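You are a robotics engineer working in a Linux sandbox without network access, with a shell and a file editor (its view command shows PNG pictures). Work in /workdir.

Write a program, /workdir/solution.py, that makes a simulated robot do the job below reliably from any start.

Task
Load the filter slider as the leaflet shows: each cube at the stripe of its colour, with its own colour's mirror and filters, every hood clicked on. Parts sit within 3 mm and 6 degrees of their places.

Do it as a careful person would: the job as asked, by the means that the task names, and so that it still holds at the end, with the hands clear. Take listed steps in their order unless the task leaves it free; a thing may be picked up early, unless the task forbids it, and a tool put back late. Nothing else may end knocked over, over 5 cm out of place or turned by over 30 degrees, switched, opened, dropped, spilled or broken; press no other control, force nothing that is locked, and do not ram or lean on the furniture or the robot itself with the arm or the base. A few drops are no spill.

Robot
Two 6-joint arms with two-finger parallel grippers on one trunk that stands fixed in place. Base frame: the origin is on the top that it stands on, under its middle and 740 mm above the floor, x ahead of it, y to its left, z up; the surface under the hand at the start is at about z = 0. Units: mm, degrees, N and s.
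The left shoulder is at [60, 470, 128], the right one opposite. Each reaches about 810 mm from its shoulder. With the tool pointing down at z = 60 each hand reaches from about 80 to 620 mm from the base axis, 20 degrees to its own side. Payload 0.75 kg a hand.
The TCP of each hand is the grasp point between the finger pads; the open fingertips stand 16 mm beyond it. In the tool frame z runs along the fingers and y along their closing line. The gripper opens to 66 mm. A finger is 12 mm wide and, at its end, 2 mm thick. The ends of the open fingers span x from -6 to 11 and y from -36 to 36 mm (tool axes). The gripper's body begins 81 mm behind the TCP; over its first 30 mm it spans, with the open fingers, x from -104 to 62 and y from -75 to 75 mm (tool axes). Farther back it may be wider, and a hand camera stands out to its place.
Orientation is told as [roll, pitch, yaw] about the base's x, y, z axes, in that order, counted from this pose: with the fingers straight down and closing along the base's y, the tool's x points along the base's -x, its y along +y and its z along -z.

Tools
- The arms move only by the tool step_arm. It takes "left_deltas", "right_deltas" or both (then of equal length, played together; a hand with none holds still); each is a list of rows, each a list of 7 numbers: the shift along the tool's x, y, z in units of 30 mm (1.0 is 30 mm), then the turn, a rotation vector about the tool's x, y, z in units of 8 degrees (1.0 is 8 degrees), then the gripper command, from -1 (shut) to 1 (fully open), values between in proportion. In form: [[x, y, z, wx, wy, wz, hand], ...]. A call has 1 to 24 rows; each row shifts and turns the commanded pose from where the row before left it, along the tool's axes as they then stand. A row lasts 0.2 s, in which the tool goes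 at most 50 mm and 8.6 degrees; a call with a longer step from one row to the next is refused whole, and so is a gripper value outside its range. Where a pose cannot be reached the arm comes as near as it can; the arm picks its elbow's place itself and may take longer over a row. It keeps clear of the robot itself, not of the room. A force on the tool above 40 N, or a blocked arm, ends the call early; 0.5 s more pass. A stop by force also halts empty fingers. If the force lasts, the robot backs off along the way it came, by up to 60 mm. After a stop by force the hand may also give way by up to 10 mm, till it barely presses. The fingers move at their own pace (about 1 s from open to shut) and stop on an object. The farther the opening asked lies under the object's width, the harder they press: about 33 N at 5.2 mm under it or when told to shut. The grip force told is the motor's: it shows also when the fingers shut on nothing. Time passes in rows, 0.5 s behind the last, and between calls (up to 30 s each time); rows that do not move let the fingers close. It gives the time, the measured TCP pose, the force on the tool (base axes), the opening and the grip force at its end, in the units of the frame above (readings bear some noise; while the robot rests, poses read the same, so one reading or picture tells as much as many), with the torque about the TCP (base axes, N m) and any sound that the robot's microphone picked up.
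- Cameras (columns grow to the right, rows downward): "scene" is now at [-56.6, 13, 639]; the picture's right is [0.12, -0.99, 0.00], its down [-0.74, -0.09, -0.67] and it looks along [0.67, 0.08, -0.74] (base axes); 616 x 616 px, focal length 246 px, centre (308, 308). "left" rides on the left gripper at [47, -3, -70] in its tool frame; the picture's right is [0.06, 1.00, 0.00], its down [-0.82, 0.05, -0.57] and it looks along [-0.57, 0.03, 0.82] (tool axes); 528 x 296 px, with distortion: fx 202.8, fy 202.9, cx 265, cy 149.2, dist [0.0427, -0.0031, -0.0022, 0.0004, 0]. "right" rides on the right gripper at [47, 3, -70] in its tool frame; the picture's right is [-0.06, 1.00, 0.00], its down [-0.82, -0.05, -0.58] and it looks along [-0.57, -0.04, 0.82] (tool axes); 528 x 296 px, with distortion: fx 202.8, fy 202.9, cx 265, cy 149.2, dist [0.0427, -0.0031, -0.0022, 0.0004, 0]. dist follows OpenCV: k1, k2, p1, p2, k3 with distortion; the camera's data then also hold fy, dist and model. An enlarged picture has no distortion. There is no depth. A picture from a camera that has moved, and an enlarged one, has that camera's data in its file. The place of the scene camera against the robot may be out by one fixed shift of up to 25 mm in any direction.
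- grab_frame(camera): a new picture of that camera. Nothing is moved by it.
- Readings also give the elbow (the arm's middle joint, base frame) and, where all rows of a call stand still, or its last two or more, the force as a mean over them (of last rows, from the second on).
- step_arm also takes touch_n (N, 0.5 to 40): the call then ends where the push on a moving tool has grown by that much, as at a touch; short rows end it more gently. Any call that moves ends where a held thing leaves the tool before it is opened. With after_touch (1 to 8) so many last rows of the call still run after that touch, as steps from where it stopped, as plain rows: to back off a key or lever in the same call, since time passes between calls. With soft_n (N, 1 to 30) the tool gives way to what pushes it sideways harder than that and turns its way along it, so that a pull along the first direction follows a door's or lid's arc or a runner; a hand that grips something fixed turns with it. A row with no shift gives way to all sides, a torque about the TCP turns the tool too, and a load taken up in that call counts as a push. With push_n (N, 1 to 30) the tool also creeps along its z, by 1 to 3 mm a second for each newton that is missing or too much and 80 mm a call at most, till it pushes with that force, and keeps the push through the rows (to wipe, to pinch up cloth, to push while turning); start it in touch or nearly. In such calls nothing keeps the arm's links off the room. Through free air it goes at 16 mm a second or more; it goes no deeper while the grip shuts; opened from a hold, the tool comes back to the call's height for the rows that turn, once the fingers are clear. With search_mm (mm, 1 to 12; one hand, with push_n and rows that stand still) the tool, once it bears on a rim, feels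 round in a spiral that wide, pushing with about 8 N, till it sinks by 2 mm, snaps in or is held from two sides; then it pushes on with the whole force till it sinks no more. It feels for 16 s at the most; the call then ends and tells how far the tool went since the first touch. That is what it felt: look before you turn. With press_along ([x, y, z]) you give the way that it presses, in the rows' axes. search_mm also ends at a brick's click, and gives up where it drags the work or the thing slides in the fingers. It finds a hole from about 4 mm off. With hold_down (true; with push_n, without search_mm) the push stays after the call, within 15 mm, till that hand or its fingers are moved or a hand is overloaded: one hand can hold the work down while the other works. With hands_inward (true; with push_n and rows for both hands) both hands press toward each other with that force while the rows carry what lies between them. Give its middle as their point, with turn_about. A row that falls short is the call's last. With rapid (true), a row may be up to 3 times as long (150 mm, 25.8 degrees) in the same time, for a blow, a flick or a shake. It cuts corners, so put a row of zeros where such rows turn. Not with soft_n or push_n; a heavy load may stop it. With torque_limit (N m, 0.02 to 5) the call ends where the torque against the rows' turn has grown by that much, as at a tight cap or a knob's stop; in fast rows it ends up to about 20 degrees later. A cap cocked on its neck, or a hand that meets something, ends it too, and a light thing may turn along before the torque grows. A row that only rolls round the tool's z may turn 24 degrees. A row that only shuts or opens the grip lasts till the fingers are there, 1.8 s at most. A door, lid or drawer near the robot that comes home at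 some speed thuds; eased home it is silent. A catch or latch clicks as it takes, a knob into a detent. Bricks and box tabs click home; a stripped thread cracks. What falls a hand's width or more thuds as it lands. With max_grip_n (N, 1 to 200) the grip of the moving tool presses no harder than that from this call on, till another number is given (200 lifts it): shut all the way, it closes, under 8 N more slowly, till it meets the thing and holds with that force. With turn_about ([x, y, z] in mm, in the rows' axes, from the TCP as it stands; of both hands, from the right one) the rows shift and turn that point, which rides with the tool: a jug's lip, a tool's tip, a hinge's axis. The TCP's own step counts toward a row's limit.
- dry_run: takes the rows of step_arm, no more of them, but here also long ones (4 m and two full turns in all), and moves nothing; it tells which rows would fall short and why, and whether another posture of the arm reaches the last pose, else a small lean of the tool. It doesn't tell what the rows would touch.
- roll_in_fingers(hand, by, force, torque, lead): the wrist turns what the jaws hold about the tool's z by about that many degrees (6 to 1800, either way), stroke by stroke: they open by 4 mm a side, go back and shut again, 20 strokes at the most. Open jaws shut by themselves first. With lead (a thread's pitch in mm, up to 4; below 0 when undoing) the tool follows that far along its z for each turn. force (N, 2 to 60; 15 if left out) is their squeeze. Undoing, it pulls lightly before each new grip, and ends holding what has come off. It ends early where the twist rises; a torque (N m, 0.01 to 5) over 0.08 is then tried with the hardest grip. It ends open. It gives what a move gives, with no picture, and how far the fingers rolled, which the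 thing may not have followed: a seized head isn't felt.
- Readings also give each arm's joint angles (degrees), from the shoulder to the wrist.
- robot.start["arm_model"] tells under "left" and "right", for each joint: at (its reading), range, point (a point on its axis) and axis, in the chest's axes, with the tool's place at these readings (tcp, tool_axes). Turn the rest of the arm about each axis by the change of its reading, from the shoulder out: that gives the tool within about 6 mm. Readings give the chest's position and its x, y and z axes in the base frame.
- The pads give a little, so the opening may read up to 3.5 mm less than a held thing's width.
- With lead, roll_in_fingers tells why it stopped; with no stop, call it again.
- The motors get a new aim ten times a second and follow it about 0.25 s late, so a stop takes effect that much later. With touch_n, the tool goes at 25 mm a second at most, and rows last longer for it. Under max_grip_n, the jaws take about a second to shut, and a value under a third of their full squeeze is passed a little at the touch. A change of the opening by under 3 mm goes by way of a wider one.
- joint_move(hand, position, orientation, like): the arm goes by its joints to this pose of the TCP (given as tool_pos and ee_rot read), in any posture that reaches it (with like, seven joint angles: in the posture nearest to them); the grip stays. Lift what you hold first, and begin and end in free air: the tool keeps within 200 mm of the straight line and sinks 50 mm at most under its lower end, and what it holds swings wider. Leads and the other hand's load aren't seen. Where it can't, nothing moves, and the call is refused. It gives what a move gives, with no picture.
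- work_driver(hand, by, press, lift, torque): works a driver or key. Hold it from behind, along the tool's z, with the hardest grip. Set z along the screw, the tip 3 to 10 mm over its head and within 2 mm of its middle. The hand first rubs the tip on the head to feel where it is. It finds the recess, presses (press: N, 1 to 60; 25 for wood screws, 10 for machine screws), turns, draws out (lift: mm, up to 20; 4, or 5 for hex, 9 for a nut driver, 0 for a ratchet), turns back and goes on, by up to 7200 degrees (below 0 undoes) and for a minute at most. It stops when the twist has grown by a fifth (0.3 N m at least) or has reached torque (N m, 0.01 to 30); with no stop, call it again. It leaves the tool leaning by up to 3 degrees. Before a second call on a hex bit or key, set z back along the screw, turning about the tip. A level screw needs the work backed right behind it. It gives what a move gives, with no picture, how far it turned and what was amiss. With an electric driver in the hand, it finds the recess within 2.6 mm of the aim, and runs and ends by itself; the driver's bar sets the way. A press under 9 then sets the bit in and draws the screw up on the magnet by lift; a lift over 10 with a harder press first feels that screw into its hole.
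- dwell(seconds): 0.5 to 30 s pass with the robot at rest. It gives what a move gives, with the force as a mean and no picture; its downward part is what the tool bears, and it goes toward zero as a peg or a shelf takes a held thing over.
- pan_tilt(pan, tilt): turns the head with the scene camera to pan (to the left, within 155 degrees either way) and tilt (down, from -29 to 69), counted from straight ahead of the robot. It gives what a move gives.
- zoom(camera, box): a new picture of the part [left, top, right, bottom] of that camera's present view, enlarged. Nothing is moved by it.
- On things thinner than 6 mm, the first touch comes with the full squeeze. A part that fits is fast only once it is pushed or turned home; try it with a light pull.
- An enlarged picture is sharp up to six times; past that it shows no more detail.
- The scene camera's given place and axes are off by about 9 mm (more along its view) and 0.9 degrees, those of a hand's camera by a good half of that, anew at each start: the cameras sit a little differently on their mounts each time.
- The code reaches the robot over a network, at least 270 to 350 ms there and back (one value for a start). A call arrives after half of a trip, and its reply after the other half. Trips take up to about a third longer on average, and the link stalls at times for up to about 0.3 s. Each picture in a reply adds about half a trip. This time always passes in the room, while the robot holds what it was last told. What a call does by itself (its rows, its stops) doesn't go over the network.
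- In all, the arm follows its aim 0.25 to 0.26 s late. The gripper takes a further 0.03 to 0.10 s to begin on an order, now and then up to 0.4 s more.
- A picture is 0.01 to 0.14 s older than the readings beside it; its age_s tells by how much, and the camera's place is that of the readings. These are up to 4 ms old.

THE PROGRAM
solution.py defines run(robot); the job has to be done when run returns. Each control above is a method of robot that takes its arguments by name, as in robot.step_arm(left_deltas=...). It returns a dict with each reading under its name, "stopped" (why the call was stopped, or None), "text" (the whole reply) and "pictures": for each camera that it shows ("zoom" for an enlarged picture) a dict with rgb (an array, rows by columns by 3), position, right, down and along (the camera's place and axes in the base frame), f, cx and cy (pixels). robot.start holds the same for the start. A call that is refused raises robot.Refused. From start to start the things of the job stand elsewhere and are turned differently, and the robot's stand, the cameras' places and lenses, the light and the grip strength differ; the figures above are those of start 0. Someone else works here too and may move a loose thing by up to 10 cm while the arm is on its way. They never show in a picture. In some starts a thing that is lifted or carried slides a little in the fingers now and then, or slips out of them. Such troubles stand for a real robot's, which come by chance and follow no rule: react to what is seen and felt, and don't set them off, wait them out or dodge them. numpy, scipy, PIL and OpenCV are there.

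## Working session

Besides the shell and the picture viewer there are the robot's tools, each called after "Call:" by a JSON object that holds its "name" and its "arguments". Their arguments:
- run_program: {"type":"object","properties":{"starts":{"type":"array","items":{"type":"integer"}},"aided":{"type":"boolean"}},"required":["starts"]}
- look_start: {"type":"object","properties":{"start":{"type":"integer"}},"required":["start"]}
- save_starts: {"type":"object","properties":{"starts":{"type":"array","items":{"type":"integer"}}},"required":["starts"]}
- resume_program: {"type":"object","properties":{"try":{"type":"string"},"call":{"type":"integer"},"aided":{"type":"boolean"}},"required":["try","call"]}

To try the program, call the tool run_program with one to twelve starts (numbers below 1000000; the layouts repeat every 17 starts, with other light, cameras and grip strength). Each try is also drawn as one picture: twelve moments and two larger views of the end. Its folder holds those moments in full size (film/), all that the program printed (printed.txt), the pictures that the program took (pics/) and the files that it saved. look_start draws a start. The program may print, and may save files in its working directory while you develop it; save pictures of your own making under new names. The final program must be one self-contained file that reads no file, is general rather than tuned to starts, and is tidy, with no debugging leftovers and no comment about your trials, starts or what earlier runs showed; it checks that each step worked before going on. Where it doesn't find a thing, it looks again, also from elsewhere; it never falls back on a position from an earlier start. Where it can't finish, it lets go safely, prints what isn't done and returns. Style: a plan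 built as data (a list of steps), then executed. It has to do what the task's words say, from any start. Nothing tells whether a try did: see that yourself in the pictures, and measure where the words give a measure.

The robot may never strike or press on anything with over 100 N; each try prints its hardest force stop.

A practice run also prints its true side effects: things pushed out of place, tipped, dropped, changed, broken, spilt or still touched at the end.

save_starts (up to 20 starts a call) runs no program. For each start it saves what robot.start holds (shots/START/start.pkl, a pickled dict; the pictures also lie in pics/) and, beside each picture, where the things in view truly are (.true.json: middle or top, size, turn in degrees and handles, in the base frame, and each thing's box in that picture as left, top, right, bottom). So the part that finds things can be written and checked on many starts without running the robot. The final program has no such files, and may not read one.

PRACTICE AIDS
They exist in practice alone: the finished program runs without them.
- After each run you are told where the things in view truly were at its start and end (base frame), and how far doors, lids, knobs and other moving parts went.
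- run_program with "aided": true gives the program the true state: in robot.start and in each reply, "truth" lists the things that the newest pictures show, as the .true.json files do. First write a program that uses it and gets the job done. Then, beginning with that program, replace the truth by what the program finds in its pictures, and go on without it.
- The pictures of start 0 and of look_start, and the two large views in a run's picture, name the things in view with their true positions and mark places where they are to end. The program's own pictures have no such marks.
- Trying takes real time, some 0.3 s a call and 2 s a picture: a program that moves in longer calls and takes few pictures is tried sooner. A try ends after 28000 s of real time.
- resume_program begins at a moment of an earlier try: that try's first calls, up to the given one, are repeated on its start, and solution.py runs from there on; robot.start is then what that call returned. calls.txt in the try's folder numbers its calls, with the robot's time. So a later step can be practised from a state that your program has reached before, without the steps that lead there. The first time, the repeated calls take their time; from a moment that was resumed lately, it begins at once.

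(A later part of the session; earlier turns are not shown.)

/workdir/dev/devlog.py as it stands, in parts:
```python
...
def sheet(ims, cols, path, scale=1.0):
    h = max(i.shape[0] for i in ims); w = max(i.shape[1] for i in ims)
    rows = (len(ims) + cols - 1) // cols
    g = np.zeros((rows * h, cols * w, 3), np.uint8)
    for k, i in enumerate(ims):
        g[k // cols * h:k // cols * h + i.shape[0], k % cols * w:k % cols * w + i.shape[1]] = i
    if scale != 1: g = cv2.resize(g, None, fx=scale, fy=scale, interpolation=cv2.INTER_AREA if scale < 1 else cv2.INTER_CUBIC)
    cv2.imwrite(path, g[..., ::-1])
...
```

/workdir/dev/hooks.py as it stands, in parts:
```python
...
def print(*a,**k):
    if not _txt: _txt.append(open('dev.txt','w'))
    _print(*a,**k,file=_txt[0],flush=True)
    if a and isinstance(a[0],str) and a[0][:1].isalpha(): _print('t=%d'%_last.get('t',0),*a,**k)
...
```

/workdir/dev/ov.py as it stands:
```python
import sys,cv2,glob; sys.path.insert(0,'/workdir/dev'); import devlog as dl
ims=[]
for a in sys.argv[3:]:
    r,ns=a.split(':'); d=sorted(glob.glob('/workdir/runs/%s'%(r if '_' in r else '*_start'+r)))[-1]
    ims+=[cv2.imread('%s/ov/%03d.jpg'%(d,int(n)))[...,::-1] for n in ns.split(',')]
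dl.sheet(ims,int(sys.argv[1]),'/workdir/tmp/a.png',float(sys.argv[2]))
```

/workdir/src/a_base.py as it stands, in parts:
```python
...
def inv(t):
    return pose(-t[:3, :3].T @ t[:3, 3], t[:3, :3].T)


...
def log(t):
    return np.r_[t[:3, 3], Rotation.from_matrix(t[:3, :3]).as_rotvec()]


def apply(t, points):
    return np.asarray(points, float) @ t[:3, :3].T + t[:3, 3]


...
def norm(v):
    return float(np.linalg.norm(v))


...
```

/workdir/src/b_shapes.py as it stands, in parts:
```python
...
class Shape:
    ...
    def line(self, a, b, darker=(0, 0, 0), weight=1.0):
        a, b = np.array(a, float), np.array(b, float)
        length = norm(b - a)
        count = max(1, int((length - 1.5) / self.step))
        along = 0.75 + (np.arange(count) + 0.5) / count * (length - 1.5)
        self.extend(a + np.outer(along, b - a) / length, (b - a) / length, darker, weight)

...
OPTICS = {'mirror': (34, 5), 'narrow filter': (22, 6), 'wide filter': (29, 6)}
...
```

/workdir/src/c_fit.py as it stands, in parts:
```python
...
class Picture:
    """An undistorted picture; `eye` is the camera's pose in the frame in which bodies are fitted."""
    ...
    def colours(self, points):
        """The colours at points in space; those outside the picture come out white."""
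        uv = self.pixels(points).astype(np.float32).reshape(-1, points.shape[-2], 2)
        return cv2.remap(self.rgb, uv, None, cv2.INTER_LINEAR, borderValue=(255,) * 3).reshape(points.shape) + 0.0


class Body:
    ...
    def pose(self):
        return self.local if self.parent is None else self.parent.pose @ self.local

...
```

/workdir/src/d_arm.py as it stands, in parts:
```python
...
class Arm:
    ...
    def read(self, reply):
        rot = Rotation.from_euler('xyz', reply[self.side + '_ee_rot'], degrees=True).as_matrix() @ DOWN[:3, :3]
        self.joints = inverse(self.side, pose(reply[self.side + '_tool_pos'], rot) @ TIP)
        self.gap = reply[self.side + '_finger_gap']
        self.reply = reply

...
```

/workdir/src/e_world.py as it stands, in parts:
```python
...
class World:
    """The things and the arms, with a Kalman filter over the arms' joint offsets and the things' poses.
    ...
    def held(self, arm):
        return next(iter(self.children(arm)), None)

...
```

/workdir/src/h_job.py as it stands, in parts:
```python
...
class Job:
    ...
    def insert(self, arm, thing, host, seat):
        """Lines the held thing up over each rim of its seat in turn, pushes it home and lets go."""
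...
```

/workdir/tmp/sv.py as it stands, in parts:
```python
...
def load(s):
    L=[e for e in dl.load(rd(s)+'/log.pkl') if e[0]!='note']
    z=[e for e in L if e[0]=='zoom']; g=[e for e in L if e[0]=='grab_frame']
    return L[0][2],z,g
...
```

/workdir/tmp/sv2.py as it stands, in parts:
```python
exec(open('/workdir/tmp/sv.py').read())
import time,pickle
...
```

```bash
cd /workdir && cat runs/014_start102/dev.txt | cut -c1-170 | head -230
```

```text
  > do cube red t=17
  > take left red cube lean 16 w 56 t=17
      1 see red cube 397/428 t 61 gap 65.8 F [-5.0, 18.4, -4.5]
      2 see red cube 400/426 t 65 gap 65.8 F [-1.2, 3.7, 2.5]
       settle True 0s [-0.42  0.29  0.29 -0.14 -0.01 -0.25]
      3 see red cube 401/425 t 68 gap 65.8 F [0.3, -1.7, 4.8]
       settle True 0s [ 0.01 -0.17 -0.24  0.04 -0.15  0.09]
     held 4 held 364/392 [ 0.08 -0.15  0.2  -0.19 -0.03  0.1 ] gap 55.3 offsets [-0.45  0.12 -0.42 -2.41 -0.51 -1.4 ]
  > insert left red cube slider  t=75
      5 see slider 133/146 336/392 t 81 gap 55.3 F [4.8, -8.7, -1.8]
      6 see slider 61/81 372/393 t 84 gap 55.3 F [0.3, -1.7, 3.2]
       lower miss [ 0.29 -0.06 -0.83 -0.15  0.07 -0.31] t 87 gap 55.3 F [0.4, -2.0, 2.0]
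       settle True 0s [ 0.29 -0.06 -0.83 -0.15  0.07 -0.31]
      7 see slider 58/65 359/392 t 87 gap 55.3 F [0.4, -2.0, 2.0]
       lower miss [-0.15 -0.28  0.67  0.06  0.12  0.28] t 90 gap 55.3 F [-1.5, 3.3, 2.3]
      8 see slider 47/56 348/376 t 90 gap 55.3 F [-1.5, 3.3, 2.3]
       lower miss [-0.81 -0.02  0.62  0.22 -0.01  0.02] t 92 gap 55.3 F [-3.9, 4.1, 6.0]
      9 see red cube 221/232 383/409 t 98 gap 66.0 F [4.7, -6.0, -2.3]
     SEAT [-0.01 -0.05 -0.34 -0.11  0.05 -0.  ] False
  > do cube green t=97
  > take right green cube lean 16 w 56 t=97
      10 see green cube 396/443 t 110 gap 66.0 F [-3.8, -2.2, -0.7]
      11 see green cube 347/391 t 114 gap 66.0 F [-1.6, -0.1, 3.1]
       settle True 0s [ 0.54  0.4  -0.36  0.09 -0.11 -0.18]
      12 see green cube 326/391 t 116 gap 66.0 F [-0.3, 0.1, 4.1]
       settle True 0s [-0.99  0.33  0.07 -0.17  0.02  0.45]
     held 13 held 286/330 [-0.02 -1.    0.54  0.37  0.54  0.59] gap 55.4 offsets [ 0.   -0.47  0.45 -0.21  0.11 -0.81]
  > insert right green cube slider  t=123
      14 see slider 498/540 302/329 t 142 gap 55.4 F [0.2, 0.3, 0.9]
      15 see slider 228/237 264/333 t 144 gap 55.4 F [0.6, 1.2, 2.4]
       lower miss [-0.5  -0.27 -0.57  0.03 -0.05 -0.2 ] t 147 gap 55.4 F [-1.3, -3.2, 2.0]
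       settle True 0s [-0.5  -0.27 -0.57  0.03 -0.05 -0.2 ]
      16 see slider 216/232 260/334 t 147 gap 55.4 F [-1.3, -3.2, 2.0]
       lower miss [ 0.75 -0.69  1.05 -0.31  0.1   0.21] t 150 gap 55.4 F [-1.7, -3.6, 5.6]
      17 see slider 181/199 265/334 t 150 gap 55.4 F [-1.7, -3.6, 5.6]
       lower miss [ 0.35 -0.56  1.3  -0.17  0.15  0.18] t 153 gap 55.4 F [-3.4, -9.9, 2.4]
      18 see green cube 407/459 371/428 t 159 gap 65.8 F [-3.9, -10.2, -0.5]
     SEAT [ 0.22 -0.49 -0.04 -0.55  0.37  0.08] False
  > do cube blue t=158
  > take right blue cube lean 8 w 56 t=158
      19 see blue cube 408/460 t 165 gap 65.8 F [5.5, 7.8, -1.0]
      20 see blue cube 415/442 t 168 gap 65.8 F [1.7, 2.9, 3.6]
       settle True 1s [-0.2  -0.61  0.3  -0.05 -0.07  0.04]
      21 see blue cube 379/407 t 171 gap 65.8 F [2.1, 0.3, 2.6]
       settle True 1s [ 0.09  0.51  0.45 -0.17  0.52  0.24]
     held 22 held 346/377 [-0.14  0.19  0.91  0.17  0.6  -0.26] gap 55.4 offsets [-0.71 -0.46  0.57  0.73  1.07 -3.26]
  > insert right blue cube slider  t=179
      23 see slider 89/92 336/378 t 192 gap 55.4 F [-10.2, -16.7, -3.3]
      24 see slider 36/36 322/376 t 194 gap 55.4 F [12.2, 20.9, -2.7]
       lower miss [-0.15  0.19  2.33 -0.11  0.18  0.31] t 197 gap 55.4 F [-0.2, -1.4, 1.8]
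       settle True 2s [-0.18  0.26  0.25 -0.01  0.09 -0.08]
      25 see slider 36/37 323/376 t 198 gap 55.4 F [2.4, 3.9, 1.4]
       lower miss [-0.05  0.14 -0.18  0.06 -0.13  0.04] t 202 gap 55.4 F [-3.1, -4.9, 0.2]
      26 see slider 35/35 302/364 t 202 gap 55.4 F [-3.1, -4.9, 0.2]
       lower miss [ 0.12 -0.31  0.93 -0.07 -0.15 -0.16] t 204 gap 55.4 F [-2.7, -3.6, 0.8]
      27 see blue cube 149/175 357/409 t 209 gap 65.9 F [-10.0, -18.0, -2.4]
     SEAT [ 0.53 -0.42 -0.31 -0.53  0.41  0.09] False
  > do mirror red t=209
  > take left red mirror lean 0 w 5 t=209
      28 see red mirror 383/432 122/165 t 224 gap 22.5 F [-0.1, 0.6, 2.5]
      29 see red mirror 193/306 157/167 t 228 gap 22.5 F [0.6, -1.0, 4.6]
       settle True 0s [-0.66  0.54 -0.53 -0.07 -0.15  0.15]
      30 see red mirror 187/268 152/165 t 230 gap 22.5 F [2.2, -1.2, 4.2]
       settle True 0s [-0.65 -0.21  0.53  0.1  -0.15 -0.14]
     held 31 held 134/134 [ 0.38 -0.16  0.93 -0.66  1.05 -0.22] gap 3.8 offsets [ 0.62  0.1  -0.05 -3.04 -0.48 -0.62]
  > insert left red mirror red cube  t=236
      32 see red cube 270/280 265/294 119/133 t 244 gap 3.8 F [-3.3, 6.3, -2.1]
      33 see red cube 204/217 236/254 120/135 t 247 gap 3.8 F [1.1, -0.3, 3.9]
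       lower miss [-1.55  0.33  0.13 -0.24  0.14 -0.04] t 250 gap 3.8 F [-0.1, -1.0, 3.5]
       settle True 1s [-0.11  0.42 -0.98 -0.26 -0.27 -0.04]
      34 see red cube 191/197 181/221 116/134 t 251 gap 3.8 F [-1.3, 2.9, 1.2]
       lower miss [ 0.34 -0.58  1.35  0.17 -0.2   0.1 ] t 254 gap 3.8 F [-1.3, -0.4, 3.5]
      35 see red cube 164/170 187/219 95/100 t 254 gap 3.8 F [-1.3, -0.4, 3.5]
       lower miss [ 0.13  0.05  0.82  0.08  0.01 -0.12] t 259 gap 3.8 F [0.2, -2.4, 3.2]
      36 see red mirror 342/393 58/71 t 264 gap 10.7 F [3.7, -7.6, -1.1]
     SEAT [-0.49 -0.61  1.24 -0.84  0.65  1.29] False
  > do mirror green t=264
  > take left green mirror lean 0 w 5 t=264
      37 see green mirror 397/478 104/139 t 270 gap 22.0 F [-8.2, 2.0, -1.6]
      38 see green mirror 114/166 112/166 t 273 gap 22.0 F [0.1, 1.1, 3.8]
       settle True 0s [-0.07  0.2   0.35 -0.07  0.13  0.12]
      39 see green mirror 91/124 137/164 t 275 gap 22.0 F [-1.9, 1.9, 2.6]
       settle True 0s [-0.37  0.01  0.32  0.02 -0.1   0.26]
     held 40 held 129/129 [-0.52 -0.17  0.58 -0.72  1.3  -0.35] gap 3.7 offsets [ 0.78  0.19 -0.14 -2.82 -0.63 -0.45]
  > insert left green mirror green cube  t=281
      41 see green cube 412/466 251/294 127/130 t 286 gap 3.7 F [-4.2, 10.3, -2.4]
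      42 see green cube 227/262 211/248 111/131 t 289 gap 3.7 F [-1.1, 2.8, 2.0]
       lower miss [-0.1  -0.21  0.09  0.04 -0.13 -0.07] t 292 gap 3.7 F [0.3, -1.5, 3.4]
       settle True 0s [-0.1  -0.21  0.09  0.04 -0.13 -0.07]
      43 see green cube 212/243 178/219 116/132 t 292 gap 3.7 F [0.3, -1.5, 3.4]
       lower miss [-1.33 -0.79  6.21 -0.52  0.4   0.22] t 296 gap 3.7 F [0.3, -1.0, 14.2]
      44 see green cube 231/266 176/225 116/132 t 296 gap 3.7 F [0.3, -1.0, 14.2]
       lower miss [-0.29  0.86 -0.96 -0.04 -0.03  0.17] t 298 gap 3.7 F [-0.4, 0.1, -6.4]
       settle True 1s [ 0.34 -0.02 -0.57 -0.24 -0.03  0.07]
      45 see green cube 229/265 160/227 109/133 t 299 gap 3.7 F [2.5, -3.5, -2.7]
       lower miss [-1.4  -2.11  6.24 -0.61  0.51  0.26] t 303 gap 3.7 F [0.4, -2.1, 14.0]
      46 see green cube 233/270 181/249 109/132 t 303 gap 3.7 F [0.4, -2.1, 14.0]
       lower miss [-1.03 -0.24  0.18  0.12  0.13  0.1 ] t 305 gap 3.7 F [5.8, -10.6, -1.8]
       settle True 3s [-0.22  0.37  0.19  0.21  0.13 -0.  ]
      47 see green cube 233/285 191/240 119/131 t 308 gap 3.7 F [6.0, -9.2, 0.1]
       lower miss [-0.96 -0.71  5.14 -0.36  0.38  0.7 ] t 312 gap 3.7 F [-4.2, 6.5, 9.6]
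      48 see green cube 232/275 205/240 92/103 t 312 gap 3.7 F [-4.2, 6.5, 9.6]
       lower miss [ 0.51 -0.19 -0.92  0.    0.09  0.35] t 314 gap 3.7 F [3.1, -4.2, -3.9]
       settle True 0s [ 0.51 -0.19 -0.92  0.    0.09  0.35]
      49 see green cube 240/285 200/242 111/131 t 314 gap 3.7 F [3.1, -4.2, -3.9]
       lower miss [-1.07 -0.73  5.49 -0.2   0.29  0.14] t 318 gap 3.7 F [-2.6, 5.5, 10.5]
      50 see green cube 248/291 197/241 89/104 t 318 gap 3.7 F [-2.6, 5.5, 10.5]
green mirror: the green mirror does not go into its place
  > regroup t=317
     map [('slider', [285.0, 100.0, 0.0]), ('rack', [374.0, 379.0, 0.0]), ('leaflet', [537.0, 178.0, 0.0]), ('hood', [570.0, -302.0, 0.0]), ('hood', [514.0, -129.0, 0.0])
  > insert left green mirror green cube  t=327
      51 see green cube 454/491 283/329 113/130 t 346 gap 3.7 F [-5.3, 7.7, -0.9]
      52 see green cube 283/338 228/289 112/132 t 349 gap 3.7 F [1.1, -1.1, 4.5]
       lower miss [-0.29 -0.02 -0.09  0.05 -0.01 -0.35] t 352 gap 3.7 F [-0.5, 0.0, 4.2]
       settle True 0s [-0.29 -0.02 -0.09  0.05 -0.01 -0.35]
      53 see green cube 242/291 191/245 111/130 t 352 gap 3.7 F [-0.5, 0.0, 4.2]
       lower miss [ 0.79  0.11 -0.08  0.08 -0.32  0.26] t 355 gap 3.7 F [1.0, -0.7, 4.0]
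      54 see green cube 207/239 199/226 92/94 t 355 gap 3.7 F [1.0, -0.7, 4.0]
       lower miss [0.38 0.33 0.78 0.03 0.04 0.39] t 360 gap 3.7 F [0.4, 0.0, 6.1]
      55 see green mirror 429/524 61/75 t 365 gap 10.6 F [7.3, -9.1, -0.8]
     SEAT [0.14 0.51 0.7  0.75 0.45 1.93] False
  > do mirror blue t=365
  > take left blue mirror lean 0 w 5 t=365
      56 see blue mirror 483/576 129/167 t 372 gap 21.8 F [8.2, -2.6, 0.9]
      57 see blue mirror 100/155 161/167 t 376 gap 21.8 F [0.8, -0.4, 4.9]
       settle True 0s [ 0.06 -0.2   0.04  0.13  0.21  0.06]
      58 see blue mirror 104/140 117/165 t 379 gap 21.8 F [-2.3, 0.8, 1.7]
       settle True 0s [-0.31 -0.13  1.16 -0.18 -0.06  0.14]
     held 59 held 115/122 [-0.23 -0.23  1.97 -0.86  0.4  -0.59] gap 3.8 offsets [ 0.42  0.08  0.1  -2.51 -0.46 -1.1 ]
  > insert left blue mirror blue cube  t=385
      60 see blue cube 264/300 267/307 97/122 t 394 gap 3.8 F [-7.2, 12.8, -3.5]
      61 see blue cube 141/167 211/251 119/123 t 397 gap 3.8 F [0.2, -2.3, 3.5]
       lower miss [-0.7   0.89 -0.88  0.21 -0.18 -0.28] t 400 gap 3.8 F [-2.2, 3.4, 1.4]
       settle True 2s [-0.53  0.25 -1.79  0.12 -0.28  0.02]
      62 see blue cube 130/166 188/219 116/123 t 402 gap 3.8 F [1.2, -4.2, -4.6]
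       lower miss [-0.13 -0.14  0.76 -0.33 -0.04  0.15] t 406 gap 3.8 F [-1.6, 1.2, 1.3]
      63 see blue cube 118/155 161/205 87/90 t 406 gap 3.8 F [-1.6, 1.2, 1.3]
       lower miss [ 0.02 -0.14  1.57 -0.09 -0.02 -0.  ] t 410 gap 3.8 F [-4.1, 6.8, 2.0]
      64 see blue mirror 380/541 44/48 t 416 gap 10.8 F [8.2, -13.2, -0.4]
     SEAT [-0.44 -0.48  1.76 -1.6   1.04 -1.03] False
  > do narrow filter red t=415
  > take left red narrow filter lean 0 w 6 t=415
      65 see red narrow filter 217/285 128/146 t 423 gap 21.7 F [-9.3, 2.6, -2.0]
      66 see red narrow filter 60/91 142/145 t 426 gap 21.7 F [1.3, -0.7, 4.2]
       settle True 1s [-0.37 -0.07  0.91  0.33 -0.02  0.21]
      67 see red narrow filter 52/58 143/145 t 430 gap 21.7 F [0.8, -0.7, 2.4]
       settle True 0s [ 0.94  0.28 -0.48  0.14  0.13 -0.11]
     held 68 held 99/100 [-1.15 -0.05 -0.11 -0.54 -0.02 -0.53] gap 5.0 offsets [ 0.44  0.06  0.03 -2.21 -0.67 -1.07]
  > insert left red narrow filter red cube  t=436
      69 see red cube 579/704 305/454 91/99 t 447 gap 5.0 F [-4.8, 7.7, -2.5]
      70 see red cube 188/243 278/381 94/102 t 450 gap 5.0 F [2.2, -1.6, 3.9]
       lower miss [ 0.44 -0.21 -0.08 -0.02  0.06 -0.28] t 454 gap 5.0 F [1.0, -1.5, 3.6]
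       settle True 0s [ 0.44 -0.21 -0.08 -0.02  0.06 -0.28]
      71 see red cube 122/155 247/332 96/103 t 454 gap 5.0 F [1.0, -1.5, 3.6]
       lower miss [-0.16 -0.49 -0.16 -0.26  0.28 -0.06] t 458 gap 5.0 F [-1.8, 1.0, 3.3]
      72 see red cube 85/118 232/306 68/73 t 458 gap 5.0 F [-1.8, 1.0, 3.3]
       lower miss [ 0.05  0.19  2.44 -0.18  0.11 -0.13] t 462 gap 5.0 F [1.7, -4.1, 10.7]
      73 see red narrow filter 366/484 63/82 t 468 gap 10.9 F [0.0, -1.1, -6.1]
     SEAT [ 0.23 -1.65  6.18 -2.5   0.13  0.33] False
  > take left red narrow filter lean 0 w 16 t=467
      74 see red narrow filter 904/1064 52/111 t 476 gap 29.8 F [-0.2, 0.1, -4.7]
      75 see red narrow filter 213/244 56/105 t 479 gap 29.8 F [1.6, 0.0, 4.4]
       settle True 0s [-0.16 -0.63  0.05  0.12 -0.02 -0.38]
      76 see red narrow filter 214/249 68/103 t 482 gap 29.8 F [0.5, -2.1, 5.2]
       settle True 3s [ 0.31 -0.03  0.94  0.02  0.54  0.08]
     held 77 held 45/54 [-0.07 25.33 -4.94 28.89  0.23 -0.38] gap 14.7 offsets [ 0.4  -0.19  0.26 -2.15 -1.   -1.17]
  > insert left red narrow filter red cube  t=491
      78 see red cube 151/177 163/296 53/54 t 497 gap 14.7 F [-6.1, 10.4, -2.9]
      79 see red cube 3/5 45/87 54/54 t 500 gap 14.7 F [1.9, -2.9, 3.8]
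       lower miss [-0.37  0.66  0.36 -0.03 -0.12 -0.05] t 503 gap 14.7 F [0.3, -1.1, 3.5]
       settle True 1s [-0.06  0.28 -0.03 -0.04 -0.03  0.21]
      80 see red cube 7/7 73/114 54/54 t 504 gap 14.7 F [-0.9, 0.5, 2.1]
       lower miss [ 0.26  3.05  3.55  0.71 -0.09  0.05] t 508 gap 14.7 F [6.7, -12.1, 12.8]
      81 see red cube 10/10 45/118 46/53 t 508 gap 14.7 F [6.7, -12.1, 12.8]
red narrow filter: the red cube does not show where it was expected
  > regroup t=508
     map [('slider', [285.0, 99.0, 0.0]), ('rack', [375.0, 378.0, 0.0]), ('leaflet', [537.0, 178.0, 0.0]), ('hood', [570.0, -302.0, 0.0]), ('hood', [514.0, -129.0, 0.0]),
  > insert left red narrow filter red cube  t=518
      82 see red cube 155/175 72/271 55/65 t 536 gap 14.7 F [-6.5, 11.3, -2.6]
red narrow filter: the red cube does not show where it was expected
  > regroup t=535
     map [('slider', [285.0, 99.0, 0.0]), ('rack', [375.0, 379.0, 0.0]), ('leaflet', [537.0, 178.0, 0.0]), ('hood', [570.0, -302.0, 0.0]), ('hood', [515.0, -129.0, 0.0]),
  > insert left red narrow filter red cube  t=545
      83 see red cube 150/183 56/222 55/67 t 562 gap 14.7 F [-6.6, 11.1, -4.1]
red narrow filter: the red cube does not show where it was expected
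  > regroup t=561
     map [('slider', [285.0, 99.0, 0.0]), ('rack', [375.0, 379.0, 0.0]), ('leaflet', [537.0, 178.0, 0.0]), ('hood', [570.0, -302.0, 0.0]), ('hood', [514.0, -129.0, 0.0]),
  > insert left red narrow filter red cube  t=570
      84 see red cube 139/182 79/226 54/67 t 587 gap 14.7 F [-6.6, 11.2, -2.7]
red narrow filter: the red cube does not show where it was expected
  > regroup t=586
     map [('slider', [285.0, 99.0, 0.0]), ('rack', [375.0, 379.0, 0.0]), ('leaflet', [537.0, 178.0, 0.0]), ('hood', [570.0, -302.0, 0.0]), ('hood', [515.0, -129.0, 0.0]),
  > insert left red narrow filter red cube  t=596
      85 see red cube 138/174 70/243 52/66 t 613 gap 14.7 F [-6.5, 11.1, -2.8]
red narrow filter: the red cube does not show where it was expected
  > regroup t=612
     map [('slider', [285.0, 99.0, 0.0]), ('rack', [375.0, 379.0, 0.0]), ('leaflet', [537.0, 178.0, 0.0]), ('hood', [570.0, -302.0, 0.0]), ('hood', [514.0, -129.0, 0.0]),
  > insert left red narrow filter red cube  t=622
      86 see red cube 148/183 64/247 49/67 t 639 gap 14.7 F [-4.2, 7.5, -1.3]
red narrow filter: the red cube does not show where it was expected
  > regroup t=638
     map [('slider', [285.0, 99.0, 0.0]), ('rack', [375.0, 379.0, 0.0]), ('leaflet', [537.0, 178.0, 0.0]), ('hood', [570.0, -302.0, 0.0]), ('hood', [515.0, -129.0, 0.0]),
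  > insert left red narrow filter red cube  t=648
      87 see red cube 140/175 78/224 53/67 t 664 gap 14.7 F [-6.0, 10.5, -4.2]
red narrow filter: the red cube does not show where it was expected
Not done: red narrow filter, green narrow filter, blue narrow filter, red wide filter, green wide filter, blue wide filter, red hood, green hood, blue hood
```

View /workdir/start0/pics/000_scene.png

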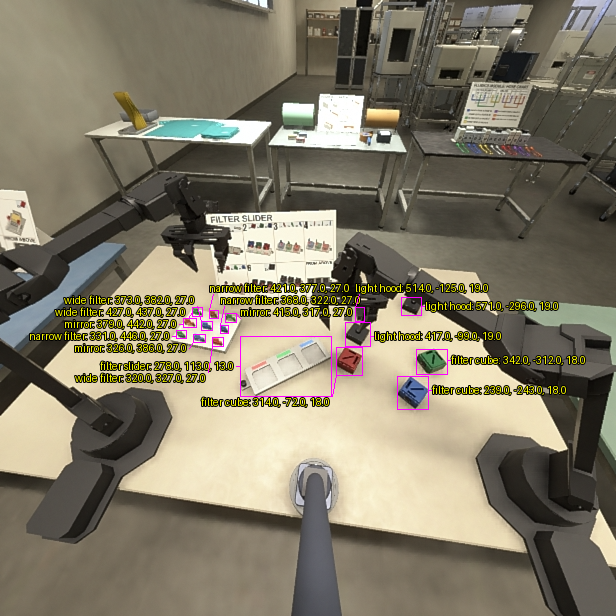

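```bash
cd /workdir && python dev/ov.py 2 0.9 102:43,44,73,77,36,64
```

```text
(no output)
```

View /workdir/tmp/a.png

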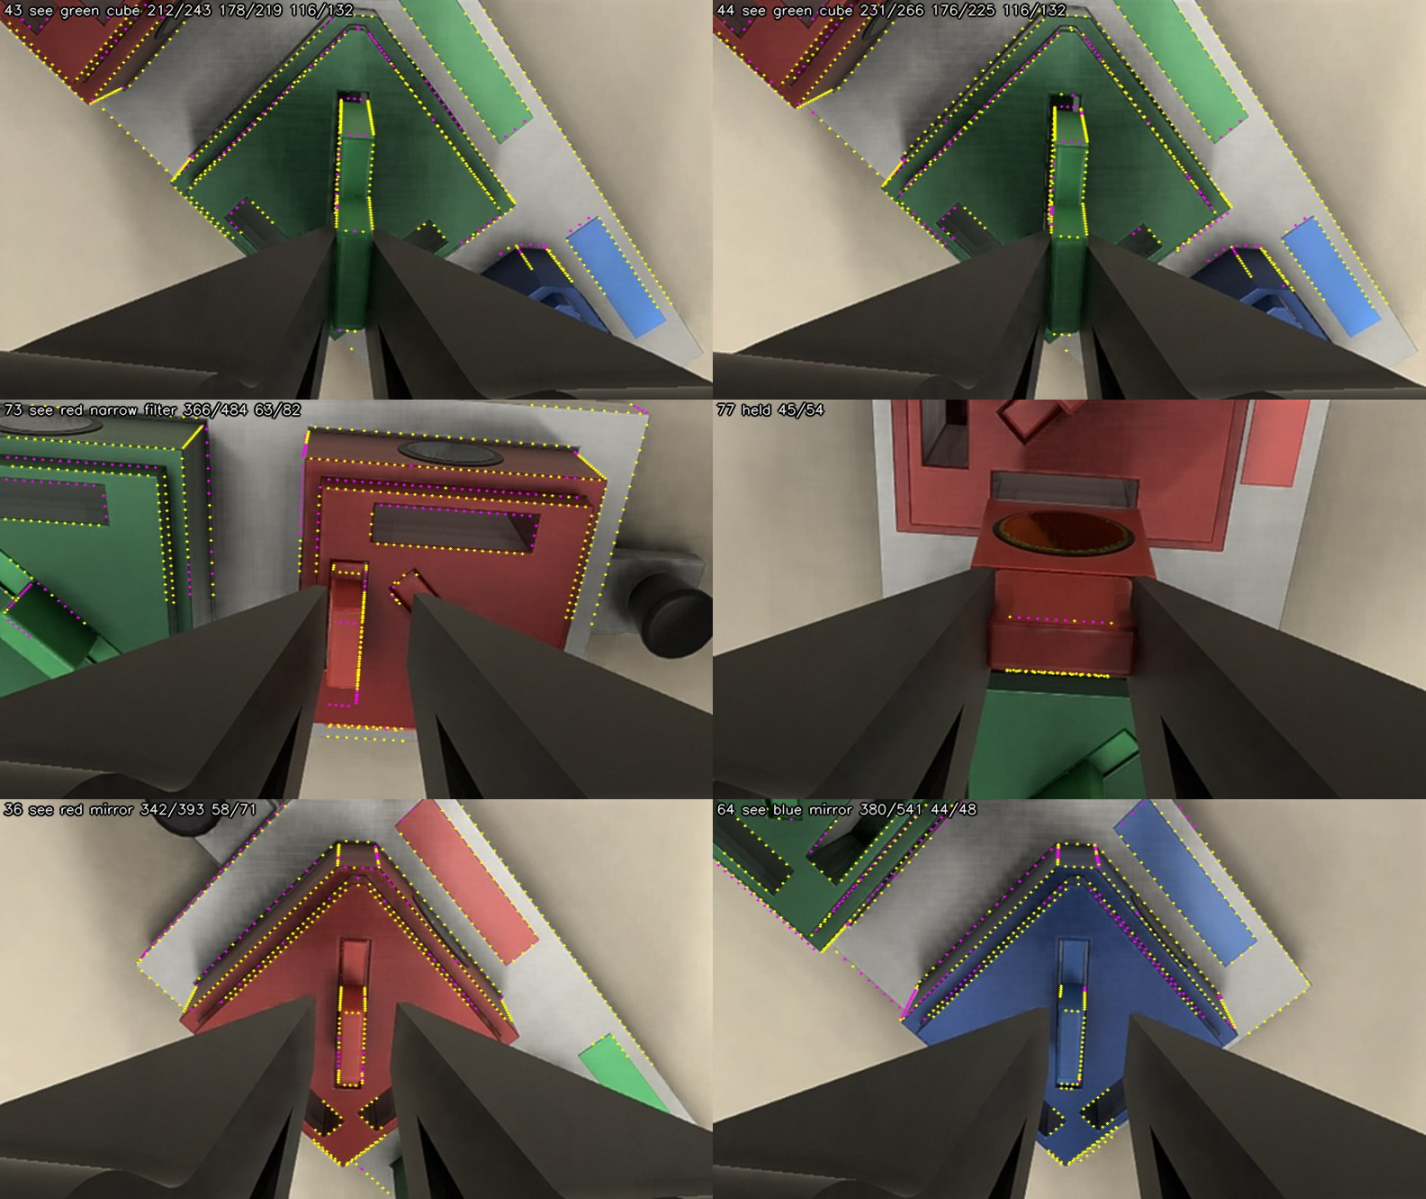

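```bash
cd /workdir && python - <<'E'
import sys; sys.path.insert(0,'dev'); import devlog as dl
L=dl.load('runs/014_start102/log.pkl',decode=False)
z=[e for e in L if e[0]=='zoom']
print(len(L),len(z))
for t in z[58][2]['truth']: print(t)
print(z[58][2].keys())
E
for s in 105 108 112; do echo == $s; grep -c 'lower miss' runs/014_start$s/dev.txt; awk '/lower miss/{ if ($0 ~ /\[/) print }' runs/014_start$s/dev.txt | sed 's/\[/ /g;s/\]/ /g' | awk '$5>3.5' | cut -c1-120; grep -v '^ ' runs/014_start$s/dev.txt | cut -c1-150; done
```

```text
548 185
{'name': 'filter slider', 'centre': [278.0, 113.0, 13.0], 'size': [266.0, 84.0, 26.0], 'yaw': 126.0, 'tilt': 0, 'foot_top_z': [0.0, 26.0]}
{'name': 'filter cube', 'centre': [326.0, 36.0, 27.0], 'size': [56.0, 56.0, 36.0], 'yaw': 126.0, 'tilt': 0, 'foot_top_z': [9.0, 45.0]}
{'name': 'mirror', 'centre': [326.0, 386.0, 27.0], 'size': [34.0, 5.0, 44.0], 'yaw': -95.0, 'tilt': 0, 'foot_top_z': [5.0, 49.0]}
{'name': 'narrow filter', 'centre': [368.0, 322.0, 27.0], 'size': [22.0, 6.0, 44.0], 'yaw': -95.0, 'tilt': 0, 'foot_top_z': [5.0, 49.0]}
{'name': 'wide filter', 'centre': [373.0, 382.0, 27.0], 'size': [29.0, 6.0, 44.0], 'yaw': -95.0, 'tilt': 0, 'foot_top_z': [5.0, 49.0]}
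{'name': 'filter cube', 'centre': [281.0, 99.0, 27.0], 'size': [56.0, 56.0, 36.0], 'yaw': 126.0, 'tilt': 0, 'foot_top_z': [9.0, 45.0]}
{'name': 'mirror', 'centre': [282.0, 103.0, 70.0], 'size': [34.0, 5.0, 44.0], 'yaw': -99.0, 'tilt': 1, 'foot_top_z': [48.0, 92.0]}
{'name': 'narrow filter', 'centre': [331.0, 446.0, 27.0], 'size': [22.0, 6.0, 44.0], 'yaw': -95.0, 'tilt': 0, 'foot_top_z': [5.0, 49.0]}
{'name': 'wide filter', 'centre': [427.0, 437.0, 27.0], 'size': [29.0, 6.0, 44.0], 'yaw': -95.0, 'tilt': 0, 'foot_top_z': [5.0, 49.0]}
{'name': 'filter cube', 'centre': [235.0, 162.0, 27.0], 'size': [56.0, 56.0, 36.0], 'yaw': 126.0, 'tilt': 0, 'foot_top_z': [9.0, 45.0]}
{'name': 'mirror', 'centre': [236.0, 166.0, 37.0], 'size': [34.0, 5.0, 44.0], 'yaw': -99.0, 'tilt': 0, 'foot_top_z': [15.0, 59.0]}
{'name': 'narrow filter', 'centre': [421.0, 377.0, 27.0], 'size': [22.0, 6.0, 44.0], 'yaw': -95.0, 'tilt': 0, 'foot_top_z': [5.0, 49.0]}
{'name': 'wide filter', 'centre': [320.0, 327.0, 27.0], 'size': [29.0, 6.0, 44.0], 'yaw': -95.0, 'tilt': 0, 'foot_top_z': [5.0, 49.0]}
{'name': 'light hood', 'centre': [417.0, -99.0, 19.0], 'size': [56.0, 56.0, 37.0], 'yaw': -119.0, 'tilt': 0, 'foot_top_z': [0.0, 37.0]}
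{'name': 'light hood', 'centre': [514.0, -125.0, 19.0], 'size': [56.0, 56.0, 37.0], 'yaw': 98.0, 'tilt': 0, 'foot_top_z': [0.0, 37.0]}
{'name': 'light hood', 'centre': [571.0, -296.0, 19.0], 'size': [56.0, 56.0, 37.0], 'yaw': 62.0, 'tilt': 0, 'foot_top_z': [0.0, 37.0]}
dict_keys(['stopped', 'text', '2.08 times; it has an f, cx and cy of its own', 'truth', 'pictures'])
== 105
34
       lower miss   0.38  0.66  6.02  0.14 -0.38  0.2   t 288 gap 3.6 F  3.1, -6.2, 10.5 
       lower miss   0.71  0.94  4.34  0.25 -0.3   0.36  t 393 gap 3.8 F  -1.0, 3.7, 8.8 
       lower miss   0.01 -0.84  5.29 -0.34  0.06 -0.04  t 454 gap 4.8 F  4.5, -10.6, 0.6 
       lower miss   0.24 -0.06  4.3  -0.26  0.15 -0.17  t 570 gap 4.7 F  0.6, 1.1, 15.5 
red wide filter: there is no way to bring the red wide filter to its place
red wide filter: there is no way to bring the red wide filter to its place
red wide filter: there is no way to bring the red wide filter to its place
red wide filter: there is no way to bring the red wide filter to its place
red wide filter: there is no way to bring the red wide filter to its place
red wide filter: there is no way to bring the red wide filter to its place
red wide filter: there is no way to bring the red wide filter to its place
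Not done: red wide filter, green wide filter, blue wide filter, red hood, green hood, blue hood
== 108
25
       lower miss   0.4   0.76  3.86  0.26 -0.4  -0.14  t 431 gap 3.8 F  -0.3, 2.6, 19.3 
       lower miss  -1.27 -0.72  4.39 -0.25 -0.09 -0.25  t 563 gap 4.7 F  0.0, 0.2, 13.5 
red narrow filter: the fingers closed to 0.0 mm on the red narrow filter
red narrow filter: the fingers closed to 0.0 mm on the red narrow filter
red narrow filter: the fingers closed to 0.1 mm on the red narrow filter
red narrow filter: the red narrow filter does not show where it was expected
red narrow filter: the fingers closed to 0.0 mm on the red narrow filter
red narrow filter: the fingers closed to 0.2 mm on the red narrow filter
red narrow filter: the fingers closed to 0.0 mm on the red narrow filter
Not done: red narrow filter, green narrow filter, blue narrow filter, red wide filter, green wide filter, blue wide filter, red hood, green hood, blue
== 112
41
       lower miss   2.16 -0.15  5.45 -0.05 -0.64  0.03  t 429 gap 4.1 F  1.3, 0.6, 13.1 
       lower miss   2.56  0.1   4.96  0.04 -0.71  0.01  t 440 gap 4.1 F  0.2, 0.6, 11.9 
       lower miss   2.04  0.74  5.64  0.25 -0.19  0.03  t 452 gap 4.1 F  2.8, 3.2, 14.2 
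       lower miss  -0.5   0.15  6.26  0.43 -0.07  0.45  t 634 gap 15.0 F  -3.9, 6.2, -3.1 
       lower miss  -0.04 -0.67  5.16 -0.41  0.13 -0.08  t 691 gap 5.0 F  0.4, -0.8, 10.0 
       lower miss   1.28  0.6   3.6   0.12 -0.3  -0.39  t 723 gap 5.0 F  -2.6, 4.8, 11.3 
red wide filter: the red wide filter does not show where it was expected
red wide filter: the red cube does not show where it was expected
red wide filter: the left arm was stopped: stopped in row 7 (left hand): the held thing left the tool; the commanded pose is now the measured one
red wide filter: the red wide filter is not in sight
red wide filter: the red wide filter is not in sight
red wide filter: the red wide filter is not in sight
red wide filter: the red wide filter is not in sight
Not done: red wide filter, green wide filter, blue wide filter, red hood, green hood, blue hood
```

```bash
cd /workdir && grep -n "w 16" -A8 runs/014_start105/dev.txt runs/014_start112/dev.txt | cut -c1-150 | head -90
```

```text
runs/014_start105/dev.txt:189:  > take left red wide filter lean 0 w 16 t=575
runs/014_start105/dev.txt-190-      89 see red wide filter 191/213 142/152 t 582 gap 30.2 F [-3.7, 3.7, -0.4]
runs/014_start105/dev.txt-191-      90 see red wide filter 17/17 145/150 t 585 gap 30.2 F [1.2, -0.2, 3.6]
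runs/014_start105/dev.txt-192-       settle True 1s [ 0.2  -0.16  0.36 -0.2   0.13 -0.07]
runs/014_start105/dev.txt-193-      91 see red wide filter 12/12 144/147 t 589 gap 30.2 F [1.1, -0.9, 4.5]
runs/014_start105/dev.txt-194-       settle True 0s [-0.66  0.68 -0.71  0.15  0.27 -0.32]
runs/014_start105/dev.txt-195-     held 92 held 118/120 [ 0.27 -0.16  1.26  0.65 -0.44 -0.47] gap 15.1 offsets [-1.09  0.45 -0.28  2.37 -0.93  2.07]
runs/014_start105/dev.txt-196-  > insert left red wide filter red cube  t=595
runs/014_start105/dev.txt-197-      93 see red cube 494/566 392/553 108/120 t 606 gap 15.0 F [-7.6, 17.0, -4.3]
--
runs/014_start112/dev.txt:103:  > take left blue mirror lean 24 w 16 t=326
runs/014_start112/dev.txt-104-      49 see blue mirror 702/813 132/144 t 338 gap 29.8 F [4.8, -7.3, 0.0]
runs/014_start112/dev.txt-105-      50 see blue mirror 97/101 120/143 t 342 gap 29.8 F [-0.1, -1.3, 4.8]
runs/014_start112/dev.txt-106-       settle True 1s [-0.62 -0.48 -0.07 -0.17 -0.31  0.17]
runs/014_start112/dev.txt-107-      51 see blue mirror 96/103 120/144 t 346 gap 29.8 F [0.9, -0.9, 1.4]
runs/014_start112/dev.txt-108-       settle True 0s [-0.27  0.17 -0.47 -0.1   0.11 -0.09]
runs/014_start112/dev.txt-109-     held 52 held 124/138 [ 0.08  0.31 -0.44 -0.84 -0.04 -0.16] gap 15.0 offsets [-0.72  0.14  0.53  2.16 -1.47  0.18]
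runs/014_start112/dev.txt-110-  > insert left blue mirror blue cube  t=352
runs/014_start112/dev.txt-111-      53 see blue cube 53/56 273/279 140/148 t 363 gap 15.0 F [-3.6, 9.5, -1.2]
--
runs/014_start112/dev.txt:195:  > take left blue narrow filter lean 24 w 16 t=583
runs/014_start112/dev.txt-196-      92 see blue narrow filter 192/221 118/128 t 590 gap 29.8 F [6.9, -4.3, -1.9]
runs/014_start112/dev.txt-197-      93 see blue narrow filter 3/3 68/68 t 593 gap 29.8 F [2.0, -0.2, 4.0]
runs/014_start112/dev.txt-198-       settle True 0s [-0.73 -0.04 -0.33  0.09  0.02 -0.02]
runs/014_start112/dev.txt-199-      94 see blue narrow filter 3/3 70/70 t 596 gap 29.8 F [1.6, -0.7, 3.9]
runs/014_start112/dev.txt-200-       settle True 1s [ 0.38  0.03  0.37  0.16 -0.1  -0.26]
runs/014_start112/dev.txt-201-     held 95 held 54/55 [ 0.09 -0.21 -0.08  0.02 -0.19 -0.12] gap 15.0 offsets [-0.68  0.01  0.43  1.75 -1.72  0.62]
runs/014_start112/dev.txt-202-  > insert left blue narrow filter blue cube  t=603
runs/014_start112/dev.txt-203-      96 see blue cube 79/79 179/216 49/55 t 613 gap 15.0 F [-0.2, 2.3, 1.4]
--
runs/014_start112/dev.txt:245:  > take left red wide filter lean 0 w 16 t=729
runs/014_start112/dev.txt-246-      116 see red wide filter 947/1222 48/123 t 738 gap 29.6 F [-7.2, 12.0, -4.9]
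runs/014_start112/dev.txt-247-red wide filter: the red wide filter does not show where it was expected
runs/014_start112/dev.txt-248-  > regroup t=738
runs/014_start112/dev.txt-249-     map [('slider', [316.0, -20.0, 0.0]), ('rack', [307.0, 304.0, 0.0]), ('leaflet', [463.0, -7.0, 0.0]), ('hood', [424
runs/014_start112/dev.txt:250:  > take left red wide filter lean 0 w 16 t=752
runs/014_start112/dev.txt-251-      117 see red wide filter 976/1253 50/123 t 774 gap 29.6 F [-7.1, 11.5, -3.8]
runs/014_start112/dev.txt-252-      118 see red wide filter 182/236 63/119 t 779 gap 29.6 F [8.5, -13.2, 1.1]
runs/014_start112/dev.txt-253-       settle True 0s [-0.23 -0.28 -0.04  0.13 -0.04 -0.34]
runs/014_start112/dev.txt-254-      119 see red wide filter 155/216 62/117 t 781 gap 29.6 F [8.3, -14.1, 0.4]
runs/014_start112/dev.txt-255-       settle True 5s [ 0.32 -0.36 -0.06 -0.05 -0.    0.04]
runs/014_start112/dev.txt-256-     held 120 held 74/131 [ 0.15 10.96 -8.88 28.2  -0.55 -0.35] gap 15.0 offsets [-0.89  0.14  0.57  1.85 -2.05  0.53]
runs/014_start112/dev.txt-257-  > insert left red wide filter red cube  t=793
runs/014_start112/dev.txt-258-      121 see red cube 493/591 162/243 77/127 t 802 gap 15.0 F [0.1, -2.0, 4.9]
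```

```bash
cd /workdir && python dev/ov.py 2 0.9 105:89,91 112:49,51,92,94,116,120
```

```text
(no output)
```

View /workdir/tmp/a.png

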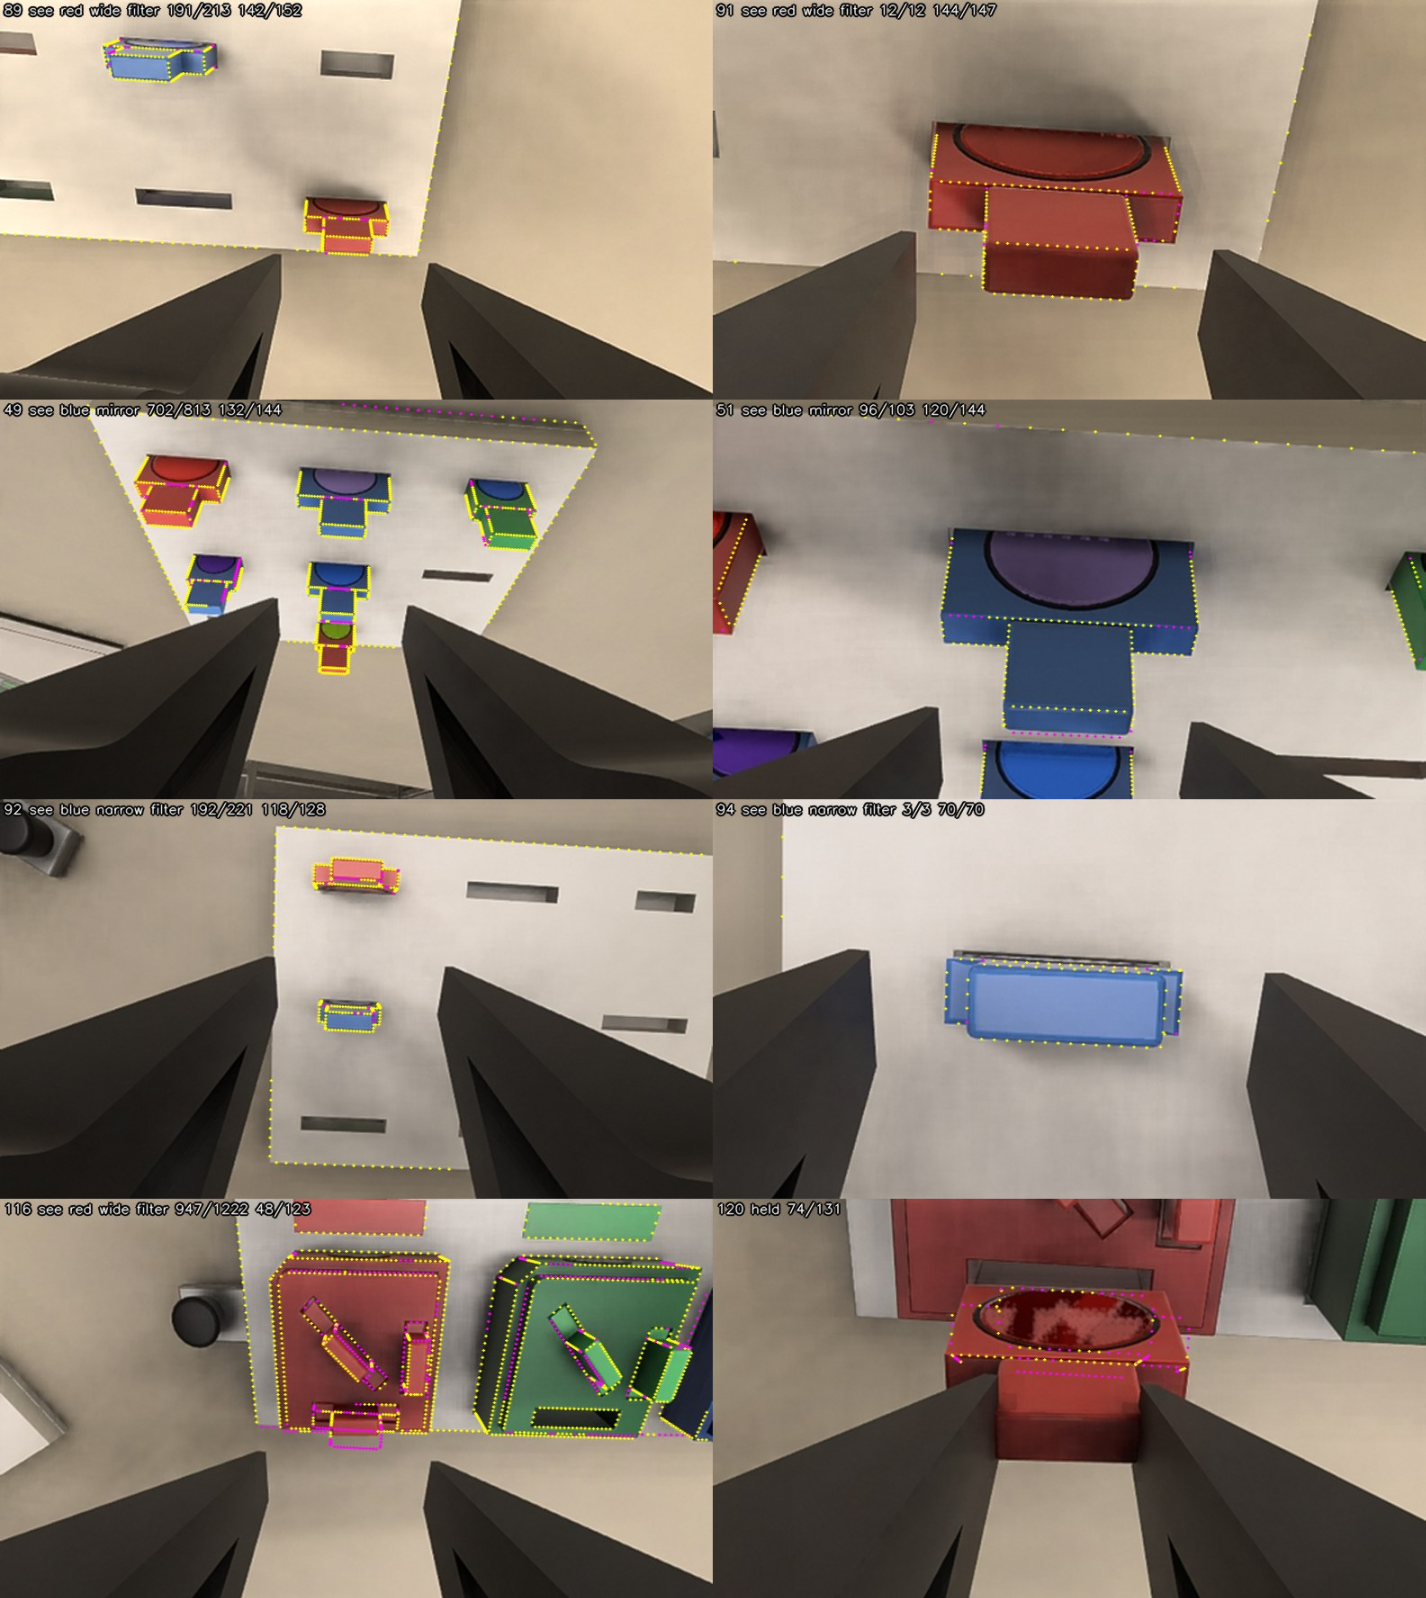

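```bash
cd /workdir && cp -r src src_014 && cat > tmp/replay.py <<'E'
"""replay a recorded try through given sources; dump fits"""
import sys,glob,os,pickle; sys.path.insert(0,'/workdir/dev')
import devlog as dl
srcdir,run=sys.argv[1:3]
exec('\n'.join(open(f).read() for f in sorted(glob.glob(srcdir+'/*.py'))))
class Replay:
    class Refused(Exception): pass
    def __init__(s,path):
        s.L=[e for e in dl.load(path,decode=False) if e[0]!='note']; s.k=0; s.start=s.next('start')
    def next(s,name):
        n,kw,rep=s.L[s.k]; s.k+=1; assert n==name,(n,name,s.k)
        if isinstance(rep,str): raise s.Refused(rep)
        rep=dict(rep); rep['pictures']={c:dict(p,rgb=cv2.imdecode(p['rgb'],-1)) for c,p in rep['pictures'].items()}
        return rep
    def __getattr__(s,name): return lambda **kw:s.next(name)
R=Replay(run+'/log.pkl'); out=[]
_see0=World.see
def see(self,arm,thing,points=None,guess=None,check=False):
    k=R.k; r=_see0(self,arm,thing,points,guess,check); h=self.held(arm)
    out.append(dict(k=k,kind=thing.kind,colour=thing.colour,parent=thing.parent and thing.parent.kind,pose=r,eye=arm.pose@arm.mount,tip=arm.pose,gap=arm.gap,held=h and (h.kind,h.colour,h.local),check=check))
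    return r
World.see=see
try: run_=globals()['run'](R)
except Exception as e: print('end',repr(e)[:100])
pickle.dump(out,open('/workdir/tmp/cases_%s.pkl'%os.path.basename(sys.argv[2]),'wb')); print(len(out))
E
sed -i 's/^srcdir,run=/srcdir,rundir=/; s/Replay(run+/Replay(rundir+/' tmp/replay.py
(time python tmp/replay.py src_014 runs/014_start112 > tmp/r112.txt 2>&1 &  time python tmp/replay.py src_014 runs/014_start105 > tmp/r105.txt 2>&1; wait); tail -n 3 tmp/r112.txt tmp/r105.txt
```

```text
==> tmp/r112.txt <==
red wide filter: the red wide filter is not in sight
Not done: red wide filter, green wide filter, blue wide filter, red hood, green hood, blue hood
108

==> tmp/r105.txt <==
end AssertionError(('zoom', 'step_arm', 152))
34
real	1m45.960s
user	1m36.241s
sys	0m1.880s

real	3m49.066s
user	3m47.219s
sys	0m2.111s
```

```bash
cd /workdir && cat > tmp/ring.py <<'E'
exec(open('/workdir/tmp/sv.py').read())
import pickle
L=[e for e in dl.load('runs/014_start112/log.pkl',decode=False) if e[0]!='note']
C=pickle.load(open('tmp/cases_014_start112.pkl','rb'))
ims=[]
for c in C:
    items=[]
    if c['kind'] in OPTICS and c['parent']=='rack': items.append((c['kind'],c['pose']))
    if c['held'] and c['held'][0] in OPTICS: items.append((c['held'][0],c['tip']@c['held'][2]))
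    for kind,P in items:
        e=apply(inv(P),c['eye'][:3,3]); s=np.sign(e[1])
        if abs(e[1])/norm(e)<0.45: continue
        d=dict(L[c['k']][2]['pictures']['zoom']); d['rgb']=cv2.imdecode(d['rgb'],-1); p=Picture(d,c['eye'])
        X,Z=np.meshgrid(np.arange(-20,20,.125),np.arange(46,-2,-.125))
        im=p.colours(apply(P,np.dstack([X,0*X+s*OPTICS[kind][1]/2,Z]))).astype(np.uint8).copy()
        for v in range(0,45,5): cv2.line(im,(0,int((46-v)*8)),(10,int((46-v)*8)),(255,255,0)); cv2.line(im,(155,int((46-v)*8)),(165,int((46-v)*8)),(255,255,0))
        for v in range(-15,16,5): cv2.line(im,(int((v+20)*8),(46-15)*8),(int((v+20)*8),(46-14)*8),(255,255,0))
        cv2.putText(im,kind,(3,14),0,.5,(255,255,255)); ims.append(im)
print(len(ims)); dl.sheet(ims[:15],5,'tmp/a.png',0.9)
E
python tmp/ring.py
```

```text
7
```

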